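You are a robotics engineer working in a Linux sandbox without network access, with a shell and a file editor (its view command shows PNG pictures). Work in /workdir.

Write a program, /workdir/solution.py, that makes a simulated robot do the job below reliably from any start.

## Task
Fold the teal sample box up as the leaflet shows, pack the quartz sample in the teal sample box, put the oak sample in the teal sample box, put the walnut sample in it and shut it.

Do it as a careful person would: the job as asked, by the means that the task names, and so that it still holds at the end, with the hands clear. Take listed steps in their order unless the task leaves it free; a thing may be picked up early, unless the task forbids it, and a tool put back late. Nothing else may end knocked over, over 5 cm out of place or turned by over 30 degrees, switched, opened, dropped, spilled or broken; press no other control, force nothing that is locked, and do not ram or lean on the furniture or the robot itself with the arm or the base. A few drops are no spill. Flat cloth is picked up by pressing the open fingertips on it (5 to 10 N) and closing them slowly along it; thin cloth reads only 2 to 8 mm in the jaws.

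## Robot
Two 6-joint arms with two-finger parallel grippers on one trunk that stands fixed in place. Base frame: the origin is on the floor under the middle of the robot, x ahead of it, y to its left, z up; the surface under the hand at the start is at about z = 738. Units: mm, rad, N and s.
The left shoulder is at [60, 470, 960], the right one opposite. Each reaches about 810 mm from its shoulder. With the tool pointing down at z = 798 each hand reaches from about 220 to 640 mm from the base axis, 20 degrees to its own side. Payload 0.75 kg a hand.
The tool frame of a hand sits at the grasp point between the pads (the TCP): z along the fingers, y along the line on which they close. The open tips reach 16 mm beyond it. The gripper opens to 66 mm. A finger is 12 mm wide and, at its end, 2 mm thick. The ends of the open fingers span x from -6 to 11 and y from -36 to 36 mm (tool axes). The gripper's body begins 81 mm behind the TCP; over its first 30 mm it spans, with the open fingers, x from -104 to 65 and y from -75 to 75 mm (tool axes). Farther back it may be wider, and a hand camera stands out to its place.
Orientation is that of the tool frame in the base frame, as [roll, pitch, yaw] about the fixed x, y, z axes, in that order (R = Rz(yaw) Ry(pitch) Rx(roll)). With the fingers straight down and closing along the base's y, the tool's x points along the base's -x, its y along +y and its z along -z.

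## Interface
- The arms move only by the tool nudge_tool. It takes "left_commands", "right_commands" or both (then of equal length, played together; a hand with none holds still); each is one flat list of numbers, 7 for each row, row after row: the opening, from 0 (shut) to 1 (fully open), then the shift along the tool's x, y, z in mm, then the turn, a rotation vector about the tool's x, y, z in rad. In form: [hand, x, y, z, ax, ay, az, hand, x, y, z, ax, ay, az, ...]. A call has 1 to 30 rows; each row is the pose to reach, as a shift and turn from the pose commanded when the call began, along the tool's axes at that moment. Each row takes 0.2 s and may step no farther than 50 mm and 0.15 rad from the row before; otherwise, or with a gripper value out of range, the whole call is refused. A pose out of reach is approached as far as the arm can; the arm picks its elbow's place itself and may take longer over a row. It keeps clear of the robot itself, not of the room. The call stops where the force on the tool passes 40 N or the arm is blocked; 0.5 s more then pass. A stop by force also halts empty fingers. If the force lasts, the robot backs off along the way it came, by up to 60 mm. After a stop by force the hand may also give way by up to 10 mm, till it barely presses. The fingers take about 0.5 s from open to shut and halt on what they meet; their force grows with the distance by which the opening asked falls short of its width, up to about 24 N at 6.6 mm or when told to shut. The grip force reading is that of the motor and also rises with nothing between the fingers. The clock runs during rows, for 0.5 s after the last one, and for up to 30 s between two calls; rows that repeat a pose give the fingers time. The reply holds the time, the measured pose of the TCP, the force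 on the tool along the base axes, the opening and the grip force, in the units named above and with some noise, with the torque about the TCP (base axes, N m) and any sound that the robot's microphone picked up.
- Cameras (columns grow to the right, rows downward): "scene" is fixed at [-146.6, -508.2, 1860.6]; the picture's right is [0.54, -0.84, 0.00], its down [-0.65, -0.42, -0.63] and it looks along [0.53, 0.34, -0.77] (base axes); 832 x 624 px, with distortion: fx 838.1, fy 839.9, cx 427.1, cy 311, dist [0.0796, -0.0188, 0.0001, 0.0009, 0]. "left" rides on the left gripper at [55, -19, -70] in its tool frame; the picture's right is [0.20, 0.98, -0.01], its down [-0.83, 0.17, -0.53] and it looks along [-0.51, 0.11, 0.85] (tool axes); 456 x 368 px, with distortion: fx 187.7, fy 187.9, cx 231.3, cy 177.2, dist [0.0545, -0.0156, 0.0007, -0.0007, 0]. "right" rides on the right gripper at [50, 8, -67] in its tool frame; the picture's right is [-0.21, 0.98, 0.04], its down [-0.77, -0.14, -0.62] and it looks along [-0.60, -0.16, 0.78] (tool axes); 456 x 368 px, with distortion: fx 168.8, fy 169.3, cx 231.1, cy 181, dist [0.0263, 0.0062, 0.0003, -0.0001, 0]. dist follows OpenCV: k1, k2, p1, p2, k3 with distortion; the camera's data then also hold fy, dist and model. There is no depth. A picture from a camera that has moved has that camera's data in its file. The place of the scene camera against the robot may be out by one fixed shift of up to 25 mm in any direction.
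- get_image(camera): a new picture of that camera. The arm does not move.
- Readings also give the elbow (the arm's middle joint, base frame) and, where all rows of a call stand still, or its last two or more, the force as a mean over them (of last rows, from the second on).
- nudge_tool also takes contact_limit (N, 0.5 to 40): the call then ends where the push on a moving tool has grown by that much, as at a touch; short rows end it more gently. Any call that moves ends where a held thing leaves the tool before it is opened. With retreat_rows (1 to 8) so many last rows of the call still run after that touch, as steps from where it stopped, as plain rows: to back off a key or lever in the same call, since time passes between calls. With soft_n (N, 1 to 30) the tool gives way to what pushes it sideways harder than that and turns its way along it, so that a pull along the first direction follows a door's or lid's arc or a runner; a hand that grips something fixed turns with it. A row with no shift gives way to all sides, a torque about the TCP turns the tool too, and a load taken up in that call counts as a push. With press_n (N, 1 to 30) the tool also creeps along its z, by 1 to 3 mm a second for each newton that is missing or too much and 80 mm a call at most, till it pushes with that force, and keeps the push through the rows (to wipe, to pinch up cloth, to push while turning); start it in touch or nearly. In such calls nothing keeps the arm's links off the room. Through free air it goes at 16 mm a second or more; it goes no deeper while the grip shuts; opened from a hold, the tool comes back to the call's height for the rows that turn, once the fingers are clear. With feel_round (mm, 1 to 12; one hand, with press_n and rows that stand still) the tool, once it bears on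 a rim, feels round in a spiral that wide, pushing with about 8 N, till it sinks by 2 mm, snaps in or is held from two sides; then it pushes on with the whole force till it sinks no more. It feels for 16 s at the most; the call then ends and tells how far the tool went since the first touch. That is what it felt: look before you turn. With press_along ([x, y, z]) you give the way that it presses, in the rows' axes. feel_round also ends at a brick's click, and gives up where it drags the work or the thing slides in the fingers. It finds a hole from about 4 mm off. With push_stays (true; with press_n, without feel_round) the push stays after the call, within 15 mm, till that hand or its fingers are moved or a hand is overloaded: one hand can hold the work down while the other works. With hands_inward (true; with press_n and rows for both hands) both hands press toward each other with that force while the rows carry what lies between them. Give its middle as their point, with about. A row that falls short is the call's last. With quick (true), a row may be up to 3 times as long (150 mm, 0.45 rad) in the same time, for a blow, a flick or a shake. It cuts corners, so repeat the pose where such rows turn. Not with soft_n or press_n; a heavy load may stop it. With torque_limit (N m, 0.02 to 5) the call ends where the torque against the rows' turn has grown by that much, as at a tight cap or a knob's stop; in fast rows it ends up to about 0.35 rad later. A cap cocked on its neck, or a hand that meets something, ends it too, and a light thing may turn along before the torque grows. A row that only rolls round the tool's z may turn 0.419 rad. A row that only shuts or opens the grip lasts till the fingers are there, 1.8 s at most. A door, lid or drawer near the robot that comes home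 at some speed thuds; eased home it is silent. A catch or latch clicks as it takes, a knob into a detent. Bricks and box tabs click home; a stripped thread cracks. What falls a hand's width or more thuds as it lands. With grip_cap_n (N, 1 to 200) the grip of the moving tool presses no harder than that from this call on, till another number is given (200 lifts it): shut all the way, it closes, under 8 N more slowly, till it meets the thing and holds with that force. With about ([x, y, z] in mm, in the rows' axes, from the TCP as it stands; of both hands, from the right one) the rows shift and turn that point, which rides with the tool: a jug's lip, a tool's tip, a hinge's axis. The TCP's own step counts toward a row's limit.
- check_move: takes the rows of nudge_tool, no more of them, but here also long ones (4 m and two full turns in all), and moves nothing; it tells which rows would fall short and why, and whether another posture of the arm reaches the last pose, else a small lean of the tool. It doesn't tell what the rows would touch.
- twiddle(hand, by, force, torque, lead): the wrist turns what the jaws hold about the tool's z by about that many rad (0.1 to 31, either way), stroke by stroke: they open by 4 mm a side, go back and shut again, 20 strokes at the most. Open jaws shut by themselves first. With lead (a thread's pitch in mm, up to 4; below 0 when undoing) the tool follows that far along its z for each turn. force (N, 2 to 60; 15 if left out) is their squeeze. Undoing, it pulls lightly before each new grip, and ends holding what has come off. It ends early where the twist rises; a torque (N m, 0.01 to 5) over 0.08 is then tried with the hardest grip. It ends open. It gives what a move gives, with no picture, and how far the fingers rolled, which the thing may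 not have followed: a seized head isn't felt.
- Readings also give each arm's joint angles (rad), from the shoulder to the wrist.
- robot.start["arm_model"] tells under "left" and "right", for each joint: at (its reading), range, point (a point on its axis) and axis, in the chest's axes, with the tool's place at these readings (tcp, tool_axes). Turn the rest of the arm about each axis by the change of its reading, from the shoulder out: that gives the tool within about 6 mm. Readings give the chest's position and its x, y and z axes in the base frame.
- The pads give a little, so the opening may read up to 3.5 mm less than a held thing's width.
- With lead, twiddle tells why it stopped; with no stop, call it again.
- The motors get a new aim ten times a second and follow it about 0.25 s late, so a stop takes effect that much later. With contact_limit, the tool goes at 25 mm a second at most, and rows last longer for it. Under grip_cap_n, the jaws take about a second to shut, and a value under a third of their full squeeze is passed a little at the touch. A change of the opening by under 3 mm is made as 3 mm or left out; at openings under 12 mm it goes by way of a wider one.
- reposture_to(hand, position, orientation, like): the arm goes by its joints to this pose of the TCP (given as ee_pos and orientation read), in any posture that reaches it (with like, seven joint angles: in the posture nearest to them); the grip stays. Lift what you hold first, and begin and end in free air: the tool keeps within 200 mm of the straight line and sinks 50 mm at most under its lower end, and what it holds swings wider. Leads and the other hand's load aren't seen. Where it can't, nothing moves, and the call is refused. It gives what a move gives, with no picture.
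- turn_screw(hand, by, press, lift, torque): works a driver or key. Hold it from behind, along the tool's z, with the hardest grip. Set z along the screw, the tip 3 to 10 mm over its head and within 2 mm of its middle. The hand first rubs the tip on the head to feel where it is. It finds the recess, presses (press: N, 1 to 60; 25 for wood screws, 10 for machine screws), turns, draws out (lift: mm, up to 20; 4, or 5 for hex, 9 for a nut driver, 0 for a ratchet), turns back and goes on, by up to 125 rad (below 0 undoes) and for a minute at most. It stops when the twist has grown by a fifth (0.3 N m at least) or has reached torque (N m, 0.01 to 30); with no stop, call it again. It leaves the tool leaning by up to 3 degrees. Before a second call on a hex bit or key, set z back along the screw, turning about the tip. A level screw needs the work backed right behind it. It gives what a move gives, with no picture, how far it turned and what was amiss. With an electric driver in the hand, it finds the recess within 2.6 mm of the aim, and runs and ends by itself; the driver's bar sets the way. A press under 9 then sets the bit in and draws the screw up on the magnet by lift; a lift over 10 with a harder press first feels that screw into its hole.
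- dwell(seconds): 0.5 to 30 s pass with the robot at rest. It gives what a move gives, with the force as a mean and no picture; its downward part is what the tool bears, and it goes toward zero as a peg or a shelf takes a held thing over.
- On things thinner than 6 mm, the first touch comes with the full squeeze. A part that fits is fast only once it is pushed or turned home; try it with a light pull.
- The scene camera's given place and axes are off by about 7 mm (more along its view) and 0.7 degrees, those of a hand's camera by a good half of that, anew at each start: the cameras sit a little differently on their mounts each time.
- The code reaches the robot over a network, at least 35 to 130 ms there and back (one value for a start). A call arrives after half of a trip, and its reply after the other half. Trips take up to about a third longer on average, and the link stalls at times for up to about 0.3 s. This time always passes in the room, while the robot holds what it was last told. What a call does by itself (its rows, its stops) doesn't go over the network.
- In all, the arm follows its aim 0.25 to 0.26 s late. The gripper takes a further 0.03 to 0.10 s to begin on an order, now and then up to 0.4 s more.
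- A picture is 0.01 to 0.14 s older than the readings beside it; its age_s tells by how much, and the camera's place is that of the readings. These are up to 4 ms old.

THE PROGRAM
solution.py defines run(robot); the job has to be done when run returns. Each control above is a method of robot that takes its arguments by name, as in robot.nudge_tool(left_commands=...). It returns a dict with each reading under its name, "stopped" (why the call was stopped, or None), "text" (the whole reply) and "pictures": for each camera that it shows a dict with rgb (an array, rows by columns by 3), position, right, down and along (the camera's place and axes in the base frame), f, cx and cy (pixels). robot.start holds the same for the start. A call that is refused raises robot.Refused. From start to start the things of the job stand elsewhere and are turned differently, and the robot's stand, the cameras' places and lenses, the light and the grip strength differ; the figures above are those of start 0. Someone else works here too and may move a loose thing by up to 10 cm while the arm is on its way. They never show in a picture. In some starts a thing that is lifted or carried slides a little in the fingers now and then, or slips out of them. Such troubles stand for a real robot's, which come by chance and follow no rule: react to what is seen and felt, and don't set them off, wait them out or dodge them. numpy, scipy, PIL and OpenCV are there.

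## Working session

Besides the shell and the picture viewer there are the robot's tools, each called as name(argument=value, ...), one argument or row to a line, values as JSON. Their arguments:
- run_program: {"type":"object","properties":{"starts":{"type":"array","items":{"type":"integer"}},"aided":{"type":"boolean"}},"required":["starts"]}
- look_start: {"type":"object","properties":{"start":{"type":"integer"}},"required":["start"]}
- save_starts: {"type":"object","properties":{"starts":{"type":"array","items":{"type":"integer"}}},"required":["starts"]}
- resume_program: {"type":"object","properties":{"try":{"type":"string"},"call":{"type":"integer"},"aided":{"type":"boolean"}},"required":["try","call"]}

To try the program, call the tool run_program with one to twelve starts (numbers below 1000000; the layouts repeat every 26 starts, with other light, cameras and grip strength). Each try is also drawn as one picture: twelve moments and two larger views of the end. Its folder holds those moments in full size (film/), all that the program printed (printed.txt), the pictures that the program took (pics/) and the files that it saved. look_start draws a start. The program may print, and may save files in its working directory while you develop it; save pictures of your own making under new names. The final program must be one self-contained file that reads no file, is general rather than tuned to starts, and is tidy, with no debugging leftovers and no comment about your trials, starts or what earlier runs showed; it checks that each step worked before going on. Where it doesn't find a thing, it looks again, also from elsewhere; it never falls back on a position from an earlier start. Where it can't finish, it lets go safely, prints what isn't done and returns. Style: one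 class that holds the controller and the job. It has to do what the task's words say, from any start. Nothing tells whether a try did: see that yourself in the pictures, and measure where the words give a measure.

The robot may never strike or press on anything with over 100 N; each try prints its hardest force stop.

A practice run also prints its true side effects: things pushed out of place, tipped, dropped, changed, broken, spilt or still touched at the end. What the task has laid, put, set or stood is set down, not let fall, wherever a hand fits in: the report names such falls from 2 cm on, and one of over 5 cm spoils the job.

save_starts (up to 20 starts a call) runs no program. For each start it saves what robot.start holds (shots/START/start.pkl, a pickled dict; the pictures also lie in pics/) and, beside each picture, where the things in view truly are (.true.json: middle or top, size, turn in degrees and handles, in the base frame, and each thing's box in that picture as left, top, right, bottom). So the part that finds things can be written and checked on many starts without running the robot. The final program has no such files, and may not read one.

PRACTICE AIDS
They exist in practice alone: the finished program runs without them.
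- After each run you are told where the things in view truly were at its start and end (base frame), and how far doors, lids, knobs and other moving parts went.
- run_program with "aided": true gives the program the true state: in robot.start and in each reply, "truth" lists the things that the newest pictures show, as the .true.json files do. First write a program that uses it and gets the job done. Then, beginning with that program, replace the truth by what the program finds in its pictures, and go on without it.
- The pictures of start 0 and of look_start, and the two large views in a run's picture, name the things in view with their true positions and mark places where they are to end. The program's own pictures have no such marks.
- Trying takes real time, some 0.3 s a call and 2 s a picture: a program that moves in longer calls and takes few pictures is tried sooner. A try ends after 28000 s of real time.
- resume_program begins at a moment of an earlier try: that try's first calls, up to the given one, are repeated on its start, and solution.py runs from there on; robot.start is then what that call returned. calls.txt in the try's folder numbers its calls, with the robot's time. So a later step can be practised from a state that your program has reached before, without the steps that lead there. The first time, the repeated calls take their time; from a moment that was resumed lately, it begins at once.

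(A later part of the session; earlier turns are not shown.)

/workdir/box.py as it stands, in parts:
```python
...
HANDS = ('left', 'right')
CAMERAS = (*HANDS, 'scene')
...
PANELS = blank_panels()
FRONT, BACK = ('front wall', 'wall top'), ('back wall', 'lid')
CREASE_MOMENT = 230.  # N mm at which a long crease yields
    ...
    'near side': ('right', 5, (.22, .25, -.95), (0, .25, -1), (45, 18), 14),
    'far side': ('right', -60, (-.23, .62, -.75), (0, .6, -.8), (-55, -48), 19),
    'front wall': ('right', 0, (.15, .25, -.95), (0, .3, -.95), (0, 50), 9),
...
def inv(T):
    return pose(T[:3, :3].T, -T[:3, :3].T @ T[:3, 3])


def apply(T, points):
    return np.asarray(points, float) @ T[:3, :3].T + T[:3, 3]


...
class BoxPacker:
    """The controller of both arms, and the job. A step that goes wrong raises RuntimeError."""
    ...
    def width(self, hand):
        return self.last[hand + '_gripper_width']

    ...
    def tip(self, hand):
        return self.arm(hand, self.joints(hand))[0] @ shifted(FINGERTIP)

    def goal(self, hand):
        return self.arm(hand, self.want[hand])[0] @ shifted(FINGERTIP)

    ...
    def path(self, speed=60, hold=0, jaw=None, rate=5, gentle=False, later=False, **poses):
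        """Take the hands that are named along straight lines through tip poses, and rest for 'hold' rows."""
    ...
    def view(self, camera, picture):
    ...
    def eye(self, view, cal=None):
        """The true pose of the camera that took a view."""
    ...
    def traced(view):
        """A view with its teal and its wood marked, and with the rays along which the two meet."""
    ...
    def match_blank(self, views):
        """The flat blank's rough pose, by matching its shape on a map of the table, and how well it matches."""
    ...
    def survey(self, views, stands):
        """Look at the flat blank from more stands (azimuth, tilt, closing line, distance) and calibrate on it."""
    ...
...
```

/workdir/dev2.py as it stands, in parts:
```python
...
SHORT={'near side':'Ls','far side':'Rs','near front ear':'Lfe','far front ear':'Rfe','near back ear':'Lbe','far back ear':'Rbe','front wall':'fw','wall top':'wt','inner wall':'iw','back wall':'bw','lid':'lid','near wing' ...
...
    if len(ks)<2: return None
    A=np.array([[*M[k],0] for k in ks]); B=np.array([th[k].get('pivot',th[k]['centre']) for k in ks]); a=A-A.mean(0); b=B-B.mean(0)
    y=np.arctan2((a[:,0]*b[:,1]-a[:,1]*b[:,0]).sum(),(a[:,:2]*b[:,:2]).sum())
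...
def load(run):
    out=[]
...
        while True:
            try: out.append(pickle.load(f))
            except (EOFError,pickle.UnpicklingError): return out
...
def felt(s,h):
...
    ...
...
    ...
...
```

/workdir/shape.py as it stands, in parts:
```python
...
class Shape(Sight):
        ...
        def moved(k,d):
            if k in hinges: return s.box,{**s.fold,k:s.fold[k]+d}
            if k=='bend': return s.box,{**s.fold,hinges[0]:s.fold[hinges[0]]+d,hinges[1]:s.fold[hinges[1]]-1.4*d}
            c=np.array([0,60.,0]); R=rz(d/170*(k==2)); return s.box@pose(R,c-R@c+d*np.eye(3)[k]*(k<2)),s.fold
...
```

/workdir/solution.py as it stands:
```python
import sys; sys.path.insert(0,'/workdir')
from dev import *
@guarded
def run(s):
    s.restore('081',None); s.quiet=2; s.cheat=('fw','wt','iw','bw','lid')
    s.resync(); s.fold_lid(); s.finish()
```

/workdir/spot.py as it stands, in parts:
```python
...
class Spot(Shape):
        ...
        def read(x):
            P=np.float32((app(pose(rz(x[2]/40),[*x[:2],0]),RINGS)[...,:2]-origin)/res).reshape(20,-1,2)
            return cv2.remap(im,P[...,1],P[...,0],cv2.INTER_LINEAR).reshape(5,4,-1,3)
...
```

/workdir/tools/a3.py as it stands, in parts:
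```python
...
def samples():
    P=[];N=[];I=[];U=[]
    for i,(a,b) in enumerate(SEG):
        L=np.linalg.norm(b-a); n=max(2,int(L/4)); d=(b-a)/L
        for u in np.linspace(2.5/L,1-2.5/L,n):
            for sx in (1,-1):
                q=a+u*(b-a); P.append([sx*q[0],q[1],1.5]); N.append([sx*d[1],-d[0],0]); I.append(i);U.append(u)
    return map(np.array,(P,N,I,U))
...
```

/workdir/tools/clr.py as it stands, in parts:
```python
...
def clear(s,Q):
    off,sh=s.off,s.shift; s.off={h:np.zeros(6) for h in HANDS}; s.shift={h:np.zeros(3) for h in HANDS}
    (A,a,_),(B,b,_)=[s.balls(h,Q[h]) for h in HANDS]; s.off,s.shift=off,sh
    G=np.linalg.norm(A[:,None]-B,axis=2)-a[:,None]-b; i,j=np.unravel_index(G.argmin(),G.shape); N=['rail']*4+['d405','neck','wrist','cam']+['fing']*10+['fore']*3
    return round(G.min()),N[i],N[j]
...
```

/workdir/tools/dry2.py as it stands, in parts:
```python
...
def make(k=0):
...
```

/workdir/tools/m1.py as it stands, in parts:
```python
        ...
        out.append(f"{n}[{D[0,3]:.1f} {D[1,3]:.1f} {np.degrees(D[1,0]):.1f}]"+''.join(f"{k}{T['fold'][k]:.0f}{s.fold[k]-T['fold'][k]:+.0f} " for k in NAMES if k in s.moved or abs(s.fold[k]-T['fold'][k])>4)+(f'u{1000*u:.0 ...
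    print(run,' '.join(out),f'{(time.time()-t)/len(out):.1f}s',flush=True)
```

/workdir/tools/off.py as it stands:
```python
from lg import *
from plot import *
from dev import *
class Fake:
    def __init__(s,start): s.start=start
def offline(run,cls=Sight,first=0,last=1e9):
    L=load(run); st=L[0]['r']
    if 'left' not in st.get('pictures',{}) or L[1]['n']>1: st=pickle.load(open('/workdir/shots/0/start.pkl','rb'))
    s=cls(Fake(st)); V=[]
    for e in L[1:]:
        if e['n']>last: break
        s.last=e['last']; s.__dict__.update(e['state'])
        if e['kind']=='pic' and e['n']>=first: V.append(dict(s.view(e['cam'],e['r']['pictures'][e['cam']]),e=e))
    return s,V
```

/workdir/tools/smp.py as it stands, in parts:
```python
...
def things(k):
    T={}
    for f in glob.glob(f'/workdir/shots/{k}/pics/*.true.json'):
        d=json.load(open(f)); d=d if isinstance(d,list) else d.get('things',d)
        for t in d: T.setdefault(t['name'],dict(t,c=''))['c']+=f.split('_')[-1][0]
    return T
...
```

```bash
        hold = self.at(wall - 25 * out + 28 * UP, facing((.6 if 'far' in name else .3) * out - UP, SIDE[other] * LEFT))
        self.jaw, start = {hand: 0., other: 50.}, self.fold[name] - 20
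        self.swing(**{other: lift(hold, 60), hand: lift(at(start), 60)})
        self.path(speed=100, **{other: hold, hand: at(start)})
        self.grip(other, 0)
        self.exert(other, -8 * UP, 2)
        self.move(hand, *map(at, np.linspace(start, most, 12)[1:]), hold=3)
        self.move(hand, *map(at, np.linspace(most, 70, 6)[1:]))
        self.exert(other, 0 * UP, 2)
        self.grip(other, 50)
        self.rise(70, *HANDS)

    def crease(self, name, most, aim, least):
        """Fold a panel over to 'most' and farther, until it springs back to about 'aim', or at last to 'least'."""
        x, y = LID_PLACE if PANELS[name][0] == 'lid' else TRAY_PLACE
        folds, started = 0, False
        for effort in (1, 1, .9, 1.1, .8, 1, .7, 1.15, .9, 1.1, 1, .8):
            if self.fold[name] > (aim - 4 if folds < 3 else least):
                return
            reach = 0 if name in ('near side', 'near wing') and self.fold[name] < 20 else \
                66 if 'near' in name or name == 'front wall' else 105
            self.bring(x + max(0, self.inset - reach), y)
            started = name in ('far side', 'far wing', 'near wing') and self.fold[name] < 4 and not started
            if started:
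                self.attempt(self.start_fold, name)
                self.inspect(name)
                continue
            folded = self.attempt(self.fold_ear, name, most) if 'ear' in name else \
                self.attempt(self.fold_flat, name, most, effort)
            self.inspect(*(FRONT if name in FRONT else [name]))
            if folded and self.fold[name] > .7 * aim:
                folds, most = folds + 1, min(most + 1.3 * (aim - self.fold[name]), 185)
        if self.fold[name] < least:
            raise RuntimeError(f'the {name} does not stay folded')

    def roll_front(self):
        """Stand the front wall up and roll the inner wall over the ears and down."""
        def at(point, lean, width=40):
            return self.astride(point + 35 * AHEAD, lean, -width)

        def way(a):
            return turned(-LEFT, UP, a)

        roll, pin = self.fold['wall top'], self.pinning('left', 15, 50)
        top = np.array([0, -95.5, 51])
        rising = [on_front(a, roll, 21, 3) for a in np.linspace(self.fold['front wall'] - 18, 92, 5)]
        self.jaw = {'left': 0., 'right': 40.}
        self.swing(left=lift(pin, 80), right=at(rising[0] + [0, -50, 90], 35))
        self.pin('left', pin, 20)
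        self.move('right', at(rising[0] - 50 * LEFT, 35), at(rising[0], 35), speed=120)
        self.push('right', 3 * LEFT)
        self.work('right', *[at(point, 35) for point in rising[1:]])
        for a, y, z in ((120, 5, -4), (145, 3.5, -7), (147, -1, -7), (155, -2, -9), (168, -2, -10), (180, -2, -10)):
            if a > 85 + 2 * roll:
                self.push('right', [0, y, z])
                self.work('right', at(top + 28 * way(a) - 2.5 * way(a + 90), 35 - (a - 90) / 7), speed=20, rate=2)
        for a, lean, r in ((15, 22, 21), (30, 18, 22), (45, 12, 26), (60, 4, 34), (69, -6, 44)):
            point = top + 6 * LEFT + r * way(180 + a) - 1.5 * way(270 + a)
            width = (point[1] + 98) / np.cos(np.radians(lean)) + 2 + 7 * (lean < 0)
            self.push('right', 11 * way(260 + a) * UP - 2 * (1 - a / 45) * LEFT)
            self.work('right', at(point, lean, width), speed=30, jaw={'right': width})
        # Squeeze the two walls low down, and rock them, so that the tabs scrape along the floor to their slots.
        self.push('right', 0 * UP)
        self.work('right', at([0, -88, 9], -6, 0), jaw={'right': 0}, hold=3)
        for _ in range(4):
            for lean in (8, -8):
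                self.work('right', at([0, -93 + lean / 3, 9], lean, 0), speed=30)
            if self.width('right') < 14:
                break
        self.work('right', self.at([35, -93, 10], facing([-.22, 0, -1], -AHEAD)))
        self.grip('right', 13, 3)
        self.unpin('left')
        self.press_tabs()

    def press_tabs(self):
        """With the right jaws round the double wall, press on its top until the tabs click home."""
        brow = self.at([-72, -92, 54], facing([.3, -.4, -.87], AHEAD))
        self.swing(left=shifted([0, 60, 60]) @ brow)
        self.move('left', lift(brow, 15), brow)
        for force in (10, 18, 23, 23):
            self.force['left'] = -force * UP
            self.move('left', lift(brow, -2), hold=2)
            if force > 10 and self.clicks < 2:
                self.grip('right', 0, 3)
                self.grip('right', 13, 3)
        self.unpin('left')
        self.grip('right', 40, 3)
        self.rise(100, 'right')

    def lock_front(self):
        for _ in range(5):
            self.bring(TRAY_PLACE[0] + max(0, self.inset - 66), TRAY_PLACE[1])
            self.clicks = 0
            self.attempt(self.roll_front)
            self.inspect(*FRONT)
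            if self.fold['front wall'] > 80 and (self.clicks or self.fold['wall top'] > 75):
                self.fold.update(dict.fromkeys((*FRONT, 'near front ear', 'far front ear'), 90.))
                return
        raise RuntimeError('the tabs of the inner wall do not lock')

    def lift_lid(self, most):
        """Bend the back wall up by the lid's near wing, so that the fingers fit under the lid."""
        def at(wall, lid):
            return self.at(on_lid(wall, lid, 75, -18) - 85 * AHEAD, facing([0, (wall + lid) / 170, -1], LEFT))

        pin, wall, lid = self.pinning('right', -30, 0), self.fold['back wall'], self.fold['lid']
        self.jaw = {'left': 40., 'right': 0.}
        self.swing(right=lift(pin, 90), left=lift(at(wall, lid), 70))
        self.pin('right', pin, 18)
        self.move('left', at(wall, lid), speed=100)
        self.grip('left', 0)
        self.move('left', *[at(a, lid + 3) for a in np.linspace(wall, most, 7)[1:]])
        self.move('left', *[at(most - less, lid) for less in (14, 28, 42)])
        self.grip('left', 40)
        self.rise(80, 'left')
        self.unpin('right')

    def stand_lid(self, pin):
        """Pin the tray with the right hand and push the lid from behind until the back wall stands."""
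        wall, lid = self.fold['back wall'], self.fold['lid']
        start = on_lid(wall, lid, 150, 25)
        lean = -min(70, 40 + .4 * start[2])
        self.jaw = dict.fromkeys(HANDS, 0.)
        self.swing(right=lift(pin, 70), left=self.astride([0, 380, 240], lean))
        self.pin('right', pin, 14)
        self.move('left', self.astride([0, 380, start[2]], lean), self.astride(start, lean), speed=120)
        for station in ((45, 20, 150), (60, 20, 130), (75, 22, 100), (90, 22, 70)):
            if station[0] + station[1] > min(wall + lid, 100):
                self.move('left', self.astride(on_lid(*station), -70))

    def raise_back(self):
        self.stand_lid(self.at([0, -25, 3], facing([.1, .45, -1], -AHEAD)))
        way_out = (0, 200, 90), (0, 340, 120), (0, 340, 260), (0, 200, 280)
        self.move('left', *[self.astride(point, -70) for point in way_out], speed=100)
        self.unpin('right')

    def lid_height(self):
        return on_lid(self.fold['back wall'], self.fold['lid'], 150)[2]

    def fold_back(self):
        for most in (66, 74, 80, 80, 80):
            if self.lid_height() < 42:
                self.attempt(self.lift_lid, most)
                self.inspect(*BACK)
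            if self.lid_height() >= 42:
                raised = self.attempt(self.raise_back)
                self.inspect(*BACK)
                if raised and self.lid_height() > 60:
                    return
        raise RuntimeError('the back wall does not come up')

    def tuck_lid(self):
        """Bring the lid over the tray, pinch its flap in behind the front wall and press it down."""
        self.stand_lid(self.astride([0, -82, 55], 60))
        back = self.box[:3, 1]
        self.force['left'] = -2 * back - 2 * UP
        self.move('left', *[self.astride(on_lid(90, a, r), lean)
                            for a, r, lean in ((35, 62, -60), (48, 55, -45), (60, 52, -25))], speed=40)
        self.move('left', self.astride(on_lid(90, 61, 52), -20, 60), jaw={'left': 60})
        self.move('left', self.astride(on_lid(90, 62, 52), -37, 60), speed=40)
        self.force = {'left': -2 * UP, 'right': 0 * UP}
        self.work('right', self.goal('right'), hold=2)
        self.move('right', self.astride([0, -90, 60], 60), self.astride([0, -150, 75], 55))
        self.move('right', self.astride([0, -150, 190], 10), speed=120)

        def pinch(lid, flap, above=0, **options):
            """One finger on the lid and one on the flap, for these folds."""
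            top, way = on_lid(90, lid, 158), 90 + lid + flap
            span = top - on_lid(90, lid, 183, 0) - 25 * turned(LEFT, UP, way) - 2 * turned(LEFT, UP, way - 90)
            T = self.astride(top + above * UP, np.degrees(np.arctan2(span[2], span[1])), -norm(span))
            self.work('right', T, jaw={'right': norm(span)}, **options)

        flap, squeeze = min(self.fold['flap'], 70), 0
        pinch(62, flap - 25, 35)
        pinch(72, flap - 25, speed=30)
        pinch(72, flap, speed=20)
        for lid, fold in ((72, flap + 10), (72, flap / 2 + 55), (72, 98), *[(72, 104)] * 3, (75, 104), (77, 104), (80, 102)):
            squeeze = np.clip(squeeze + .12 * (fold - flap) + .13 * (self.lag('right') - self.lag('left'))[1], 0, 14)
            self.force, flap = {'left': -squeeze * back - 2 * UP, 'right': squeeze * (back - .15 * UP)}, fold
            pinch(lid, fold, speed=20, hold=1)
        self.force = {'left': -2 * UP, 'right': 0 * UP}
        self.work('right', self.astride(on_lid(90, 80, 158), 0, -55), jaw={'right': 55}, rate=3)
        self.unpin('left')
        self.move('right', self.astride(on_lid(90, 90, 158, 3.5), 0, -55), speed=15)
        self.bear('right', -UP, 15)
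        self.unpin('right')

    # ------------------------------------------------------------------ the job

    def attempt(self, step, *arguments):
        """Run a step and let go if it fails; tells whether it ran through."""
        try:
            outcome = step(*arguments)
            return outcome is None or outcome
        except RuntimeError as trouble:
            print(f'{step.__name__.replace("_", " ")}: {trouble}')
            self.let_go()
            self.resync()
            return False

    def fold_box(self):
        self.crease('near side', 172, 90, 75)
        self.crease('far side', 185, 90, 75)
        self.crease('far front ear', 170, 90, 80)
        self.crease('near front ear', 176, 90, 80)
        self.crease('front wall', 110, 42, 30)
        self.lock_front()
        self.crease('far back ear', 172, 91, 78)
        self.crease('near back ear', 178, 91, 78)
        self.crease('far wing', 162, 92, 82)
        self.crease('near wing', 162, 92, 82)
        self.crease('flap', 110, 56, 48)
        self.fold_back()

    def shut(self):
        for _ in range(4):
            self.attempt(self.tuck_lid)
            self.inspect(*BACK)
            if self.fold['back wall'] > 80 and self.lid_height() < 62:
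                return
        raise RuntimeError('the lid does not stay down')

    def run(self):
        steps = [('lay out the flat box', self.place_blank), ('fold the box up', self.fold_box),
                 *((f'pack the {name} sample', functools.partial(self.pack, name)) for name in SLOTS),
                 ('shut the box', self.shut)]
        for done, (_, step) in enumerate(steps):
            try:
                step()
            except RuntimeError as trouble:
                self.let_go()
                print(f'Stopped: {trouble}. Not done: {", ".join(name for name, _ in steps[done:])}.')
                return
        print('The box is folded, packed and shut.')


def run(robot):
    BoxPacker(robot).run()
E
sed -i 's/^import itertools$/import contextlib\nimport functools\nimport itertools/' box.py
cat > dev2.py <<'E'
"""logging wrapper round box.BoxPacker"""
import pickle,os,sys,traceback,glob
import box
from box import *
np.set_printoptions(linewidth=200,suppress=True,precision=1)
SHORT={'near side':'Ls','far side':'Rs','near front ear':'Lfe','far front ear':'Rfe','near back ear':'Lbe','far back ear':'Rbe','front wall':'fw','wall top':'wt','inner wall':'iw','back wall':'bw','lid':'lid','near wing':'Lw','far wing':'Rw','flap':'flap','base':'base'}
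LONG={v:k for k,v in SHORT.items()}
def angles(r): return {SHORT[t['name'][16:].replace('left','near').replace('right','far').replace('lid ','')]:t['now'] for t in r.get('truth',[]) if 'now' in t}
def true_box(things):
    th={t['name'][16:]:t for t in things if t['name'].startswith('teal')}
    M={'':(0,0),'left side':(-91.5,0),'right side':(91.5,0),'front wall':(0,-96.5),'back wall':(0,96.6)}; ks=[k for k in M if k in th]
    if len(ks)<2: return None
    A=np.array([[*M[k],0] for k in ks]); B=np.array([th[k].get('pivot',th[k]['centre']) for k in ks]); a=A-A.mean(0); b=B-B.mean(0)
    y=np.arctan2((a[:,0]*b[:,1]-a[:,1]*b[:,0]).sum(),(a[:,:2]*b[:,:2]).sum())
    return pose(rot_z(y),B.mean(0)-rot_z(y)@A.mean(0))
def load(run):
    out=[]
    with open(glob.glob(f'/workdir/runs/{run}/log.pkl')[0],'rb') as f:
        while True:
            try: out.append(pickle.load(f))
            except (EOFError,pickle.UnpicklingError): return out
def adopt(s,state):
    s.__dict__.update(state)
    if 'fw' in s.fold: s.fold={LONG[k]:v for k,v in s.fold.items()}
    s.table=np.zeros(GRID.shape[:2],bool)|(s.table>0)
def felt(s,h):
    q=s.joints(h); bend=min((p+SAG*gravity(h,q)-q for p in postures(h,s.cmd[h])),key=norm); w=1/np.array([.25,3.9,2.3,.35,1.,.06])
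    return np.linalg.lstsq(s.leverage(h,q).T*1e-3*w[:,None],STIFFNESS*bend*w,rcond=None)[0]
class X(BoxPacker):
    calls=0; tag=''; gauge=np.eye(4); pending=None
    def __init__(s,robot):
        super().__init__(robot); s.f=open('log.pkl','wb'); s.m=open('marks.pkl','wb'); s.txt=open('log.txt','w'); s.seen={}; s.things={}; s.old={}; s.where={}
        pickle.dump(dict(kind='start',r=robot.start),s.f)
        box.print=lambda *a:s.say(f'<{s.calls} !',re.sub(r' \(the readings.*|; the comm.*','',str(a[0]))[:150]+'>')
    def say(s,*a): print(*a,file=s.txt,flush=True,end=' ')
    def state(s,*also): return {k:v for k,v in s.__dict__.items() if k in also or k not in('robot','f','m','txt','last','outline','mesh','table','pending','things','seen','where')}
    def flush(s):
        if s.pending: pickle.dump(dict(s.pending,state=s.state()),s.f); s.f.flush(); s.pending=None
    def send(s):
        try: super().send()
        finally: s.flush()
    def call(s,control,**a):
        s.flush()
        try: r=super().call(control,**a)
        finally: s.calls+=1
        pic=control=='get_image'; s.pending=dict(kind='pic' if pic else 'move',r=r,last=s.last if pic else r,n=s.calls,cam=a.get('camera'))
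        if control!='nudge_tool': s.flush()
        else: s.things={}
        s.seen.update(angles(r)); s.things.update({t['name']:t for t in r.get('truth',[])})
        for n in SLOTS:
            t=s.things.get(n+' sample')
            if t:
                c=np.array(t['centre'])
                if n in s.where and not s.carrying and norm(c-s.where[n])>12: s.say(f'({s.calls} {n} moved {norm(c-s.where[n]):.0f})')
                s.where[n]=c
        for l in r['text'].split('\n'):
            if 'heard' in l or 'leant' in l: s.say(f'({s.calls} {l[:60]})')
        if r['stopped'] and 'left the tool' in r['stopped']: s.say(f'({s.calls} left tool)')
        return r
    def attempt(s,step,*a):
        s.tag={'start_fold':'pre','fold_flat':'','fold_ear':''}.get(step.__name__,step.__name__)+(SHORT.get(a[0],a[0][0]) if a and isinstance(a[0],str) else '')
        if step.__name__ in('park','put_in'): s.say(s.tag)
        ok=super().attempt(step,*a)
        if not ok: s.tag+='?'
        return ok
    def calibrate(s,*a):
        f=super().calibrate(*a); B=true_box(s.things.values())
        if B is not None: s.gauge=s.box@inv(B)
        s.say(f'cal{f:.2f}'); return f
    def slid(s,name,grip):
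        d=super().slid(name,grip); t=s.things.get(name+' sample'); T=s.tip('right')@grip
        s.say('slid%s'%('%.0f'%(d@T[:3,0]) if d.any() else '-')+('/%.0f'%((apply(s.gauge,t['centre'])-T[:3,3])@T[:3,0])+(' tilt%.0f'%t['tilt'] if (t.get('tilt') or 0)>3 else '') if t else '')); return d
    def rake(s,n): s.say('rake'); super().rake(n)
    def lift_edge(s,*a):
        i=s.inset; r=super().lift_edge(*a); s.say('edge' if s.inset>i else 'poke%s%.0f'%('+' if r else '-',s.seen.get(s.tag,0))); return r
    def measure(s,views,hinges):
        pickle.dump(dict(kind='measure',n=s.calls,hinges=hinges,state=s.state(),last=s.last),s.f)
        u=super().measure(views,hinges); B=true_box(s.things.values()); D=inv(s.gauge@B)@s.box if B is not None else np.eye(4); out=[]
        for n in PANELS:
            k=SHORT[n]; t=s.seen.get(k); v=s.fold[n]
            if k=='wt' and t is not None: t=(t+s.seen.get('iw',t))/2
            if k in('iw','base'): continue
            if n in hinges: out.append((k if k not in s.tag else '')+f'{v:.0f}'+(f'/{t:.0f}' if t is not None and abs(t-v)>2.5 else ''))
            elif t is not None and abs(t-v)>6 and abs(t-s.old.get(k,0))>2 and t>0: out.append(f'{k}{v:.0f}/{t:.0f}')
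            if t is not None: s.old[k]=t
        out+=[f'{k}{v:+.0f}' for k,v in zip('XYA',(D[0,3],D[1,3],150*D[1,0])) if abs(v)>3]+[f'u{1000*u:.0f}']*int(u>.004)
        s.say(s.tag+':'+','.join(out)); s.tag=''; s.mark(); return u
    def mark(s):
        pickle.dump(dict(kind='mark',last={k:v for k,v in s.last.items() if k not in('pictures','truth')},state=s.state('table'),n=s.calls),s.m); s.m.flush(); s.say(f'[{s.calls}]')
    def place_blank(s): super().place_blank(); s.mark()
    def restore(s,run):
        E=[]
        for d in glob.glob(f'/workdir/runs/{run}*'):
            with open(d+('/marks.pkl' if os.path.exists(d+'/marks.pkl') else '/log.pkl'),'rb') as f:
                with contextlib.suppress(EOFError):
                    while True: E+=[e for e in [pickle.load(f)] if e['kind']=='mark']
        e=min(E,key=lambda e:sum(abs(np.array(e['last'][k])-s.last[k]).sum() for k in ('left_ee_pos','right_ee_pos'))+.3*abs(e['last']['t']-s.last['t']))
        adopt(s,e['state']); s.say('restored',e['n'])
def guarded(job):
    def run(robot):
        if 'left' not in robot.start.get('pictures',{}) or 'right' not in robot.start['pictures']:
            robot.start['pictures']=pickle.load(open('/workdir/shots/0/start.pkl','rb'))['pictures']
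        s=X(robot)
        try: job(s)
        except Exception as e: s.say('EXC',repr(e)[:300],[(f.name,f.lineno) for f in traceback.extract_tb(e.__traceback__)][1:])
        s.flush(); s.say('END',s.calls)
    return run
E
cat > tools/dry2.py <<'E'
# dry2.py k..: box.py against an ideal robot
import sys,time; sys.path.insert(0,'/workdir')
from dev2 import *
class Ideal:
    Refused=KeyError; n=rows=0
    def __init__(s,start): s.start=start
    def nudge_tool(s,**k):
        j=s.job; r=dict(s.start,text='',stopped=None)
        for h in HANDS:
            q=j.want[h]; r[h+'_joint angles']=list(np.insert(q,2,0)); r[h+'_ee_pos']=list(forward(h,q)[:3,3]); r[h+'_gripper_width']=j.jaw[h]
        s.n+=1; return r
    reposture_to=nudge_tool
class D(BoxPacker):
    tag=''; least={}
    def attempt(s,step,*a): s.tag=step.__name__; s.name=s.tag[:5]+(SHORT.get(a[0],'') if a and isinstance(a[0],str) else ''); return super().attempt(step,*a)
    def send(s):
        for row in s.rows:
            B={h:s.balls(h,min(postures(h,row[h][0] if h in row else s.cmd[h]),key=lambda q:norm(q-s.want[h]))) for h in HANDS}
            g=(norm(B['left'][0][:,None]-B['right'][0],axis=2)-B['left'][1][:,None]-B['right'][1]).min(); k=getattr(s,'name',''); s.least[k]=round(min(s.least.get(k,999),g))
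        super().send()
    def measure(s,v,hinges):
        for n in hinges: s.fold[n]=5 if s.tag=='start_fold' else 90 if s.tag in('roll_front','tuck_lid') else {'flap':57,'front wall':48,'wall top':4,'back wall':25,'lid':3}.get(n,91)
        return 0
    def look(s,*a): return [None]
    def map_table(s,v): s.table=(GRID[...,0]>200)&(GRID[...,1]>-600)
    def see_samples(s,v): return set(s.samples)
    def spot_samples(s,*a,**k): return []
    def holds_sample(s): s.held=min(s.samples,key=lambda n:norm((s.samples[n]-s.goal('right'))[:3,3])); s.rel=inv(s.goal('right'))@s.samples[s.held]; return True
    def grip(s,h,w,*a):
        super().grip(h,w,*a)
        if w==57: T=s.goal(h)@s.rel; s.samples[s.held]=pose(rot_z(np.arctan2(T[1,0],T[0,0])),[*T[:2,3],758.5])
    def rake(s,n): super().rake(n); T=s.samples[n]; T[:2,3]-=100*unit(T[:2,3]-[60,-470]); print('raked')
    def drag(s,target): super().drag(target); s.box=target
def make(k=0):
    R=Ideal(pickle.load(open(f'/workdir/shots/{k}/start.pkl','rb'))); s=R.job=D(R); s.box=shifted([*TRAY_PLACE,740]); s.map_table(0); s.inspect(); return s
if __name__=='__main__':
    from smp import things
    s=make(); s.samples={n:pose(rot_z(np.radians(t['yaw'])),[*t['centre'][:2],758.5]) for n in SLOTS for t in [things(sys.argv[1])[n+' sample']]}; t0=time.time()
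    s.inset=int((sys.argv+[0])[2]); s.place_blank=lambda:0; s.run(); print(s.robot.n,'calls',round(time.time()-t0),'s',s.least,{n:(inv(s.box)@T)[:2,3] for n,T in s.samples.items()})
E
cd tools; python3 dry2.py 0; python3 dry2.py 13 105
```

```text
The box is folded, packed and shut.
425 calls 5 s {'': 182, 'fold_Ls': 6, 'startRs': 101, 'fold_Rs': 6, 'fold_Rfe': 29, 'fold_Lfe': 17, 'fold_fw': 38, 'roll_': 16, 'fold_Rbe': 28, 'fold_Lbe': 18, 'drag': 137, 'startRw': 199, 'fold_Rw': 16, 'startLw': 210, 'fold_Lw': -2, 'fold_flap': 29, 'lift_': 21, 'raise': 68, 'put_i': 159, 'tuck_': 52} {'quartz': array([-0., 38.]), 'oak': array([ 35., -34.]), 'walnut': array([-34.9, -33.2])}
The box is folded, packed and shut.
491 calls 5 s {'': 182, 'park': 233, 'drag': 130, 'fold_Ls': 3, 'startRs': 101, 'fold_Rs': 6, 'fold_Rfe': 29, 'fold_Lfe': 17, 'fold_fw': 41, 'roll_': 16, 'fold_Rbe': 28, 'fold_Lbe': 18, 'startRw': 199, 'fold_Rw': 16, 'startLw': 217, 'fold_Lw': 8, 'fold_flap': 29, 'lift_': 21, 'raise': 68, 'put_i': 163, 'tuck_': 52} {'quartz': array([-0., 38.]), 'oak': array([ 35., -34.]), 'walnut': array([-35., -34.])}
```

```bash
cd /workdir/tools && cat clr.py | head -8; cat > t1.py <<'E'
from dry2 import *
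class E(D):
    def send(s):
        s.least.clear(); super().send(); v=min(s.least.values(),default=99)
        if v<16: print(s.name,v,[(f.name,f.lineno) for f in traceback.extract_stack() if f.name in('fold_flat','lift_edge')])
s=make(); s.__class__=E; s.fold_box()
E
python3 t1.py
```

```text
from off import *
import os
def clear(s,Q):
    off,sh=s.off,s.shift; s.off={h:np.zeros(6) for h in HANDS}; s.shift={h:np.zeros(3) for h in HANDS}
    (A,a,_),(B,b,_)=[s.balls(h,Q[h]) for h in HANDS]; s.off,s.shift=off,sh
    G=np.linalg.norm(A[:,None]-B,axis=2)-a[:,None]-b; i,j=np.unravel_index(G.argmin(),G.shape); N=['rail']*4+['d405','neck','wrist','cam']+['fing']*10+['fore']*3
    return round(G.min()),N[i],N[j]
if __name__=='__main__':
fold_Ls 8 []
fold_Ls 8 []
fold_Ls 8 []
fold_Ls 10 []
fold_Ls 8 []
fold_Ls 8 []
fold_Ls 6 []
fold_Ls 6 []
fold_Ls 7 []
fold_Ls 14 []
fold_Rs 6 [('fold_flat', 1328), ('lift_edge', 1291)]
fold_Lw -2 []
fold_Lw 11 []
fold_Lw 11 []
fold_Lw 12 []
fold_Lw 7 []
fold_Lw 7 []
fold_Lw 11 []
fold_Lw 11 []
fold_Lw 6 []
fold_Lw 15 []
```

```bash
cd /workdir && sed -i "s/'ear' in name/name in EARS/g" box.py && python3 - <<'E'
s=open('box.py').read()
s=s.replace("FRONT, BACK = (","EARS = [name for name in PANELS if name.endswith(' ear')]\nFRONT, BACK = (")
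s=s.replace("for name in PANELS if name in EARS and PANELS","for name in EARS if PANELS")
open('box.py','w').write(s)
E
wc -l box.py; cd tools; python3 t1.py; python3 dry2.py 13 105; sed -n 1288,1293p ../box.py
```

```text
1619 box.py
fold_Rs 6 [('fold_flat', 1329), ('lift_edge', 1292)]
fold_Lw 12 [('fold_flat', 1339)]
fold_Lw 14 []
The box is folded, packed and shut.
526 calls 5 s {'': 182, 'park': 233, 'drag': 130, 'fold_Ls': 4, 'startRs': 101, 'fold_Rs': 6, 'fold_Rfe': 29, 'fold_Lfe': 17, 'fold_fw': 41, 'roll_': 16, 'fold_Rbe': 28, 'fold_Lbe': 18, 'startRw': 199, 'fold_Rw': 16, 'startLw': 217, 'fold_Lw': 17, 'fold_flap': 29, 'lift_': 21, 'raise': 68, 'put_i': 163, 'tuck_': 52} {'quartz': array([-0., 38.]), 'oak': array([ 35., -34.]), 'walnut': array([-35., -34.])}
        self.push(hand, holding + 1.5 * UP)
        self.work(hand, at(0, r, z + 1), speed=max(z + 4, abs(r + 1), 1) / 2.2, gentle=True, rate=.13, later=True)
        self.push(hand, holding + 180 / length * UP)
        for a, speed in ((6, .2), (16, .3), (32, .4)):
            self.work(hand, at(a, r, z), speed=length * speed, rate=.1, later=a < 32)
        held = self.lag(hand) @ out < 10 + length / 15
```

```bash
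cd /workdir && sed -i "s/(-55, -48), 19)/(-55, -48), 14)/" box.py && cd tools && sed -i 's/^s=make().*/for i in (0,70,105):\n    s=make(); s.__class__=E; s.inset=i; print(i); s.crease("near side",172,90,75); s.crease("far side",185,90,75)/' t1.py && python3 t1.py; sed -n 1338,1343p ../box.py
```

```text
0
70
fold_Ls 14 [('fold_flat', 1329), ('lift_edge', 1292)]
fold_Ls 12 [('fold_flat', 1339)]
fold_Ls 12 []
105
fold_Ls 4 [('fold_flat', 1329), ('lift_edge', 1292)]
fold_Ls 14 [('fold_flat', 1339)]
fold_Ls 14 [('fold_flat', 1339)]
fold_Ls 11 [('fold_flat', 1343)]
fold_Ls 14 [('fold_flat', 1346)]
fold_Ls 12 []
                self.push(hand, CREASE_MOMENT / length * way(b + 80) - 4 * out * (b < 70))
                self.work(hand, *[at(x, -2 * (b < 70)) for x in np.linspace(a, b, 5)[1:]])
            if most > 140:
                self.bear(hand, way(most + 90), 16)
            self.push(hand, 0 * UP)
            self.work(hand, *map(at, np.linspace(most, .4 * most, 7)[1:]))
```

```bash
cd /workdir/tools && cat > m2.py <<'E'
# m2.py run.. : offline re-run of measure()
import sys,time; sys.path.insert(0,'/workdir')
from dev2 import *
class Fake:
    start=pickle.load(open('/workdir/shots/0/start.pkl','rb'))
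def cases(run):
    L=load(run); s=BoxPacker(Fake); V=[]; seen={}; things={}; new=any(e['kind']=='measure' for e in L)
    for e in L[1:]:
        if 'r' in e: seen.update(angles(e['r']))
        if e['kind']=='pic':
            s.last=e['last']; adopt(s,e['state']); V=V[-4:]+[s.view(e['cam'],e['r']['pictures'][e['cam']])]; things.update({t['name']:t for t in e['r'].get('truth',[])})
        if e['kind']=='measure' or not new and e['kind']=='pic' and 'moved' in e['state'] and ''.join(v['camera'][0] for v in V)=='lrlrs':
            s.last=e['last']; adopt(s,e['state']); s.fold=dict(s.fold)
            yield s,V,e['hinges'] if new else tuple(LONG[k] for k in s.moved[:2]),dict(seen,wt=(seen.get('wt',0)+seen.get('iw',0))/2),true_box(things.values()),e['n']
        if e['kind']=='move' and not(V and V[-1]['camera']=='right'): things={}
def report(s,hinges,seen,B,n,u):
    D=inv(s.gauge@B)@s.box if B is not None else np.eye(4)
    return f'{n}:'+','.join([f"{SHORT[k]}{s.fold[k]:.0f}"+(f"/{seen[SHORT[k]]:.0f}" if abs(s.fold[k]-seen.get(SHORT[k],s.fold[k]))>2.5 else '') for k in hinges]+[f'{k}{v:+.0f}' for k,v in zip('XYA',(D[0,3],D[1,3],150*D[1,0])) if abs(v)>3]+[f'u{1000*u:.0f}']*int(u>.002))
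if __name__=='__main__':
  for run in sys.argv[1:]:
    out=[]; t=time.time()
    for s,V,hinges,seen,B,n in cases(run):
        if os.environ.get('PAIRS') and len(hinges)==1: continue
        out.append(report(s,hinges,seen,B,n,s.measure(V,hinges)))
    print(run,' '.join(out),f'{(time.time()-t)/len(out):.1f}s',flush=True)
E
(python3 m2.py 083_start18 > /tmp/a.txt &) ; python3 m2.py 081_start6; sleep 20; cat /tmp/a.txt
cat > t1.py <<'E'
from m2 import *
L=load('081_start18'); s=BoxPacker(type('R',(),dict(start=L[0]['r']))); V=[]
for e in L[1:14]:
    if e['kind']=='pic': s.last=e['last']; V.append(s.traced(s.view(e['cam'],e['r']['pictures'][e['cam']])))
t=time.time(); s.box,sc=s.match_blank(V[:3]); print(sc,s.calibrate(V[:3],(40,30,25,20,15,12,10,8,6,4,3,2,2)),s.survey(V,()),time.time()-t)
S=L[15]['state']; print(s.box-S['box']); print({c:s.cal[c]-S['cal'][c] for c in CAMERAS}); print({n:(T-S['samples'][n])[:3,3] for n,T in s.samples.items()},(s.table!=(S['table']>0)).sum())
E
python3 t1.py
```

```text
1.7836562 0.9953434225844005 True 1.9148705005645752
[[-0. -0.  0.  0.]
 [ 0. -0.  0.  0.]
 [ 0.  0.  0.  0.]
 [ 0.  0.  0.  0.]]
{'left': array([ 0., -0., -0., -0., -0.,  0., -0., -0., -0.,  0., -0., -0.,  0.,  0., -0.,  0.]), 'right': array([-0.,  0.,  0.,  0.,  0., -0., -0., -0.,  0., -0., -0.,  0., -0., -0.,  0., -0.]), 'scene': array([ 0., -0., -0., -0., -0., -0., -0.])}
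{'quartz': array([0., 0., 0.]), 'walnut': array([0., 0., 0.]), 'oak': array([0., 0., 0.])} 0Traceback (most recent call last):
  File "/workdir/tools/m2.py", line 24, in <module>
    out.append(report(s,hinges,seen,B,n,s.measure(V,hinges)))
               ~~~~~~^^^^^^^^^^^^^^^^^^^^^^^^^^^^^^^^^^^^^^^
  File "/workdir/tools/m2.py", line 17, in report
    D=inv(s.gauge@B)@s.box if B is not None else np.eye(4)
          ^^^^^^^
AttributeError: 'BoxPacker' object has no attribute 'gauge'
```

```bash
cd /workdir/tools && sed -i 's/s=BoxPacker(Fake); V=\[\]/s=BoxPacker(Fake); s.gauge=np.eye(4); V=[]/' m2.py; python3 m2.py 081_start6; sleep 5; cat /tmp/a.txt
```

```text
081_start6 55: 106:X-5 139:Ls88 158:Rs7 177:Rs11 204:Rs82 229:Rs89 245:Rfe86 261:Rfe91 277:Lfe84 293:Lfe92 320:fw52/45 363:fw90,wt96/90 378: 394:Rbe91 410:Lbe84 426:Lbe90 1.0s
083_start18 459: 478:Rw3 494: 527:Rw96 546:Lw2/5 567:Lw44 593:Lw96 610:flap0 627:flap0 644:flap0 661:flap0 678:flap0 695:flap0 714: 731:flap0 748:flap0 775:flap58 795:bw16,lid0 816:bw29,lid4 823: 844:u2 868: 892:bw26,lid4/2 936:bw87,lid96/93 1.0s
```

```bash
cd /workdir && cat > chain.py <<'E'
import sys; sys.path.insert(0,'/workdir')
from dev2 import *
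@guarded
def run(s): s.run()
E
cp chain.py solution.py
cat > vf.sh <<'E'
#!/bin/bash
# vf.sh [run]: history of every start of a run (dev2 log); M=1 keeps the marks
r=${1:-$(ls /workdir/runs | sort -V | tail -1)}; for d in $(ls -d /workdir/runs/${r%%_*}_start${2:-*} | sort -V); do echo -n "== $(basename $d): "; if [ -n "$M" ]; then cat $d/log.txt; else sed -E 's/\[[0-9]+\] //g' $d/log.txt; fi; echo; done
E
cat > tools/full.py <<'E'
# full.py run a b : tip|lag|jaw, felt force and true changes for calls a..b
from m2 import *
run=sys.argv[1]; a,b=map(int,sys.argv[2:4]); s=BoxPacker(Fake); shown={}; prev={}
for e in load(run)[1:]:
    if e['kind']!='move' or not a<=e['n']<=b: continue
    s.last=e['last']; adopt(s,e['state']); out=''; I=inv(s.box)
    for h in HANDS:
        p=(I@s.tip(h))[:3,3]; g=(I@s.goal(h))[:3,3]; key=np.r_[p,g,s.width(h),s.pushing[h]/3]
        if h in prev and abs(key-prev[h]).max()<1.5: continue
        prev[h]=key; out+=' %s(%.0f %.0f %.0f|%.0f %.0f %.0f|w%.0f F%.0f %.0f %.0f)'%(h[0].upper(),*p,*(p-g),s.width(h),*felt(s,h))
    A=angles(s.last); B=true_box(s.last.get('truth',[]))
    if B is not None: D=I@B; A.update(bx=D[0,3],by=D[1,3],bz=D[2,3],ba=np.degrees(D[1,0]))
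    for t in s.last.get('truth',[]):
        if t['name'].endswith(' sample'): A.update({t['name'][0]+k:v for k,v in zip('xyzt',[*apply(I,t['centre']),t.get('tilt') or 0])})
    for n,v in A.items():
        if abs(v-shown.setdefault(n,v))>1.8: out+=f' {n}={v:.0f}'; shown[n]=v
    if out: print(e['n'],out.replace('-0 ','0 ').replace('-0|','0|'),(e['last']['stopped'] or '')[:80])
E
```

```text
(no output)
```

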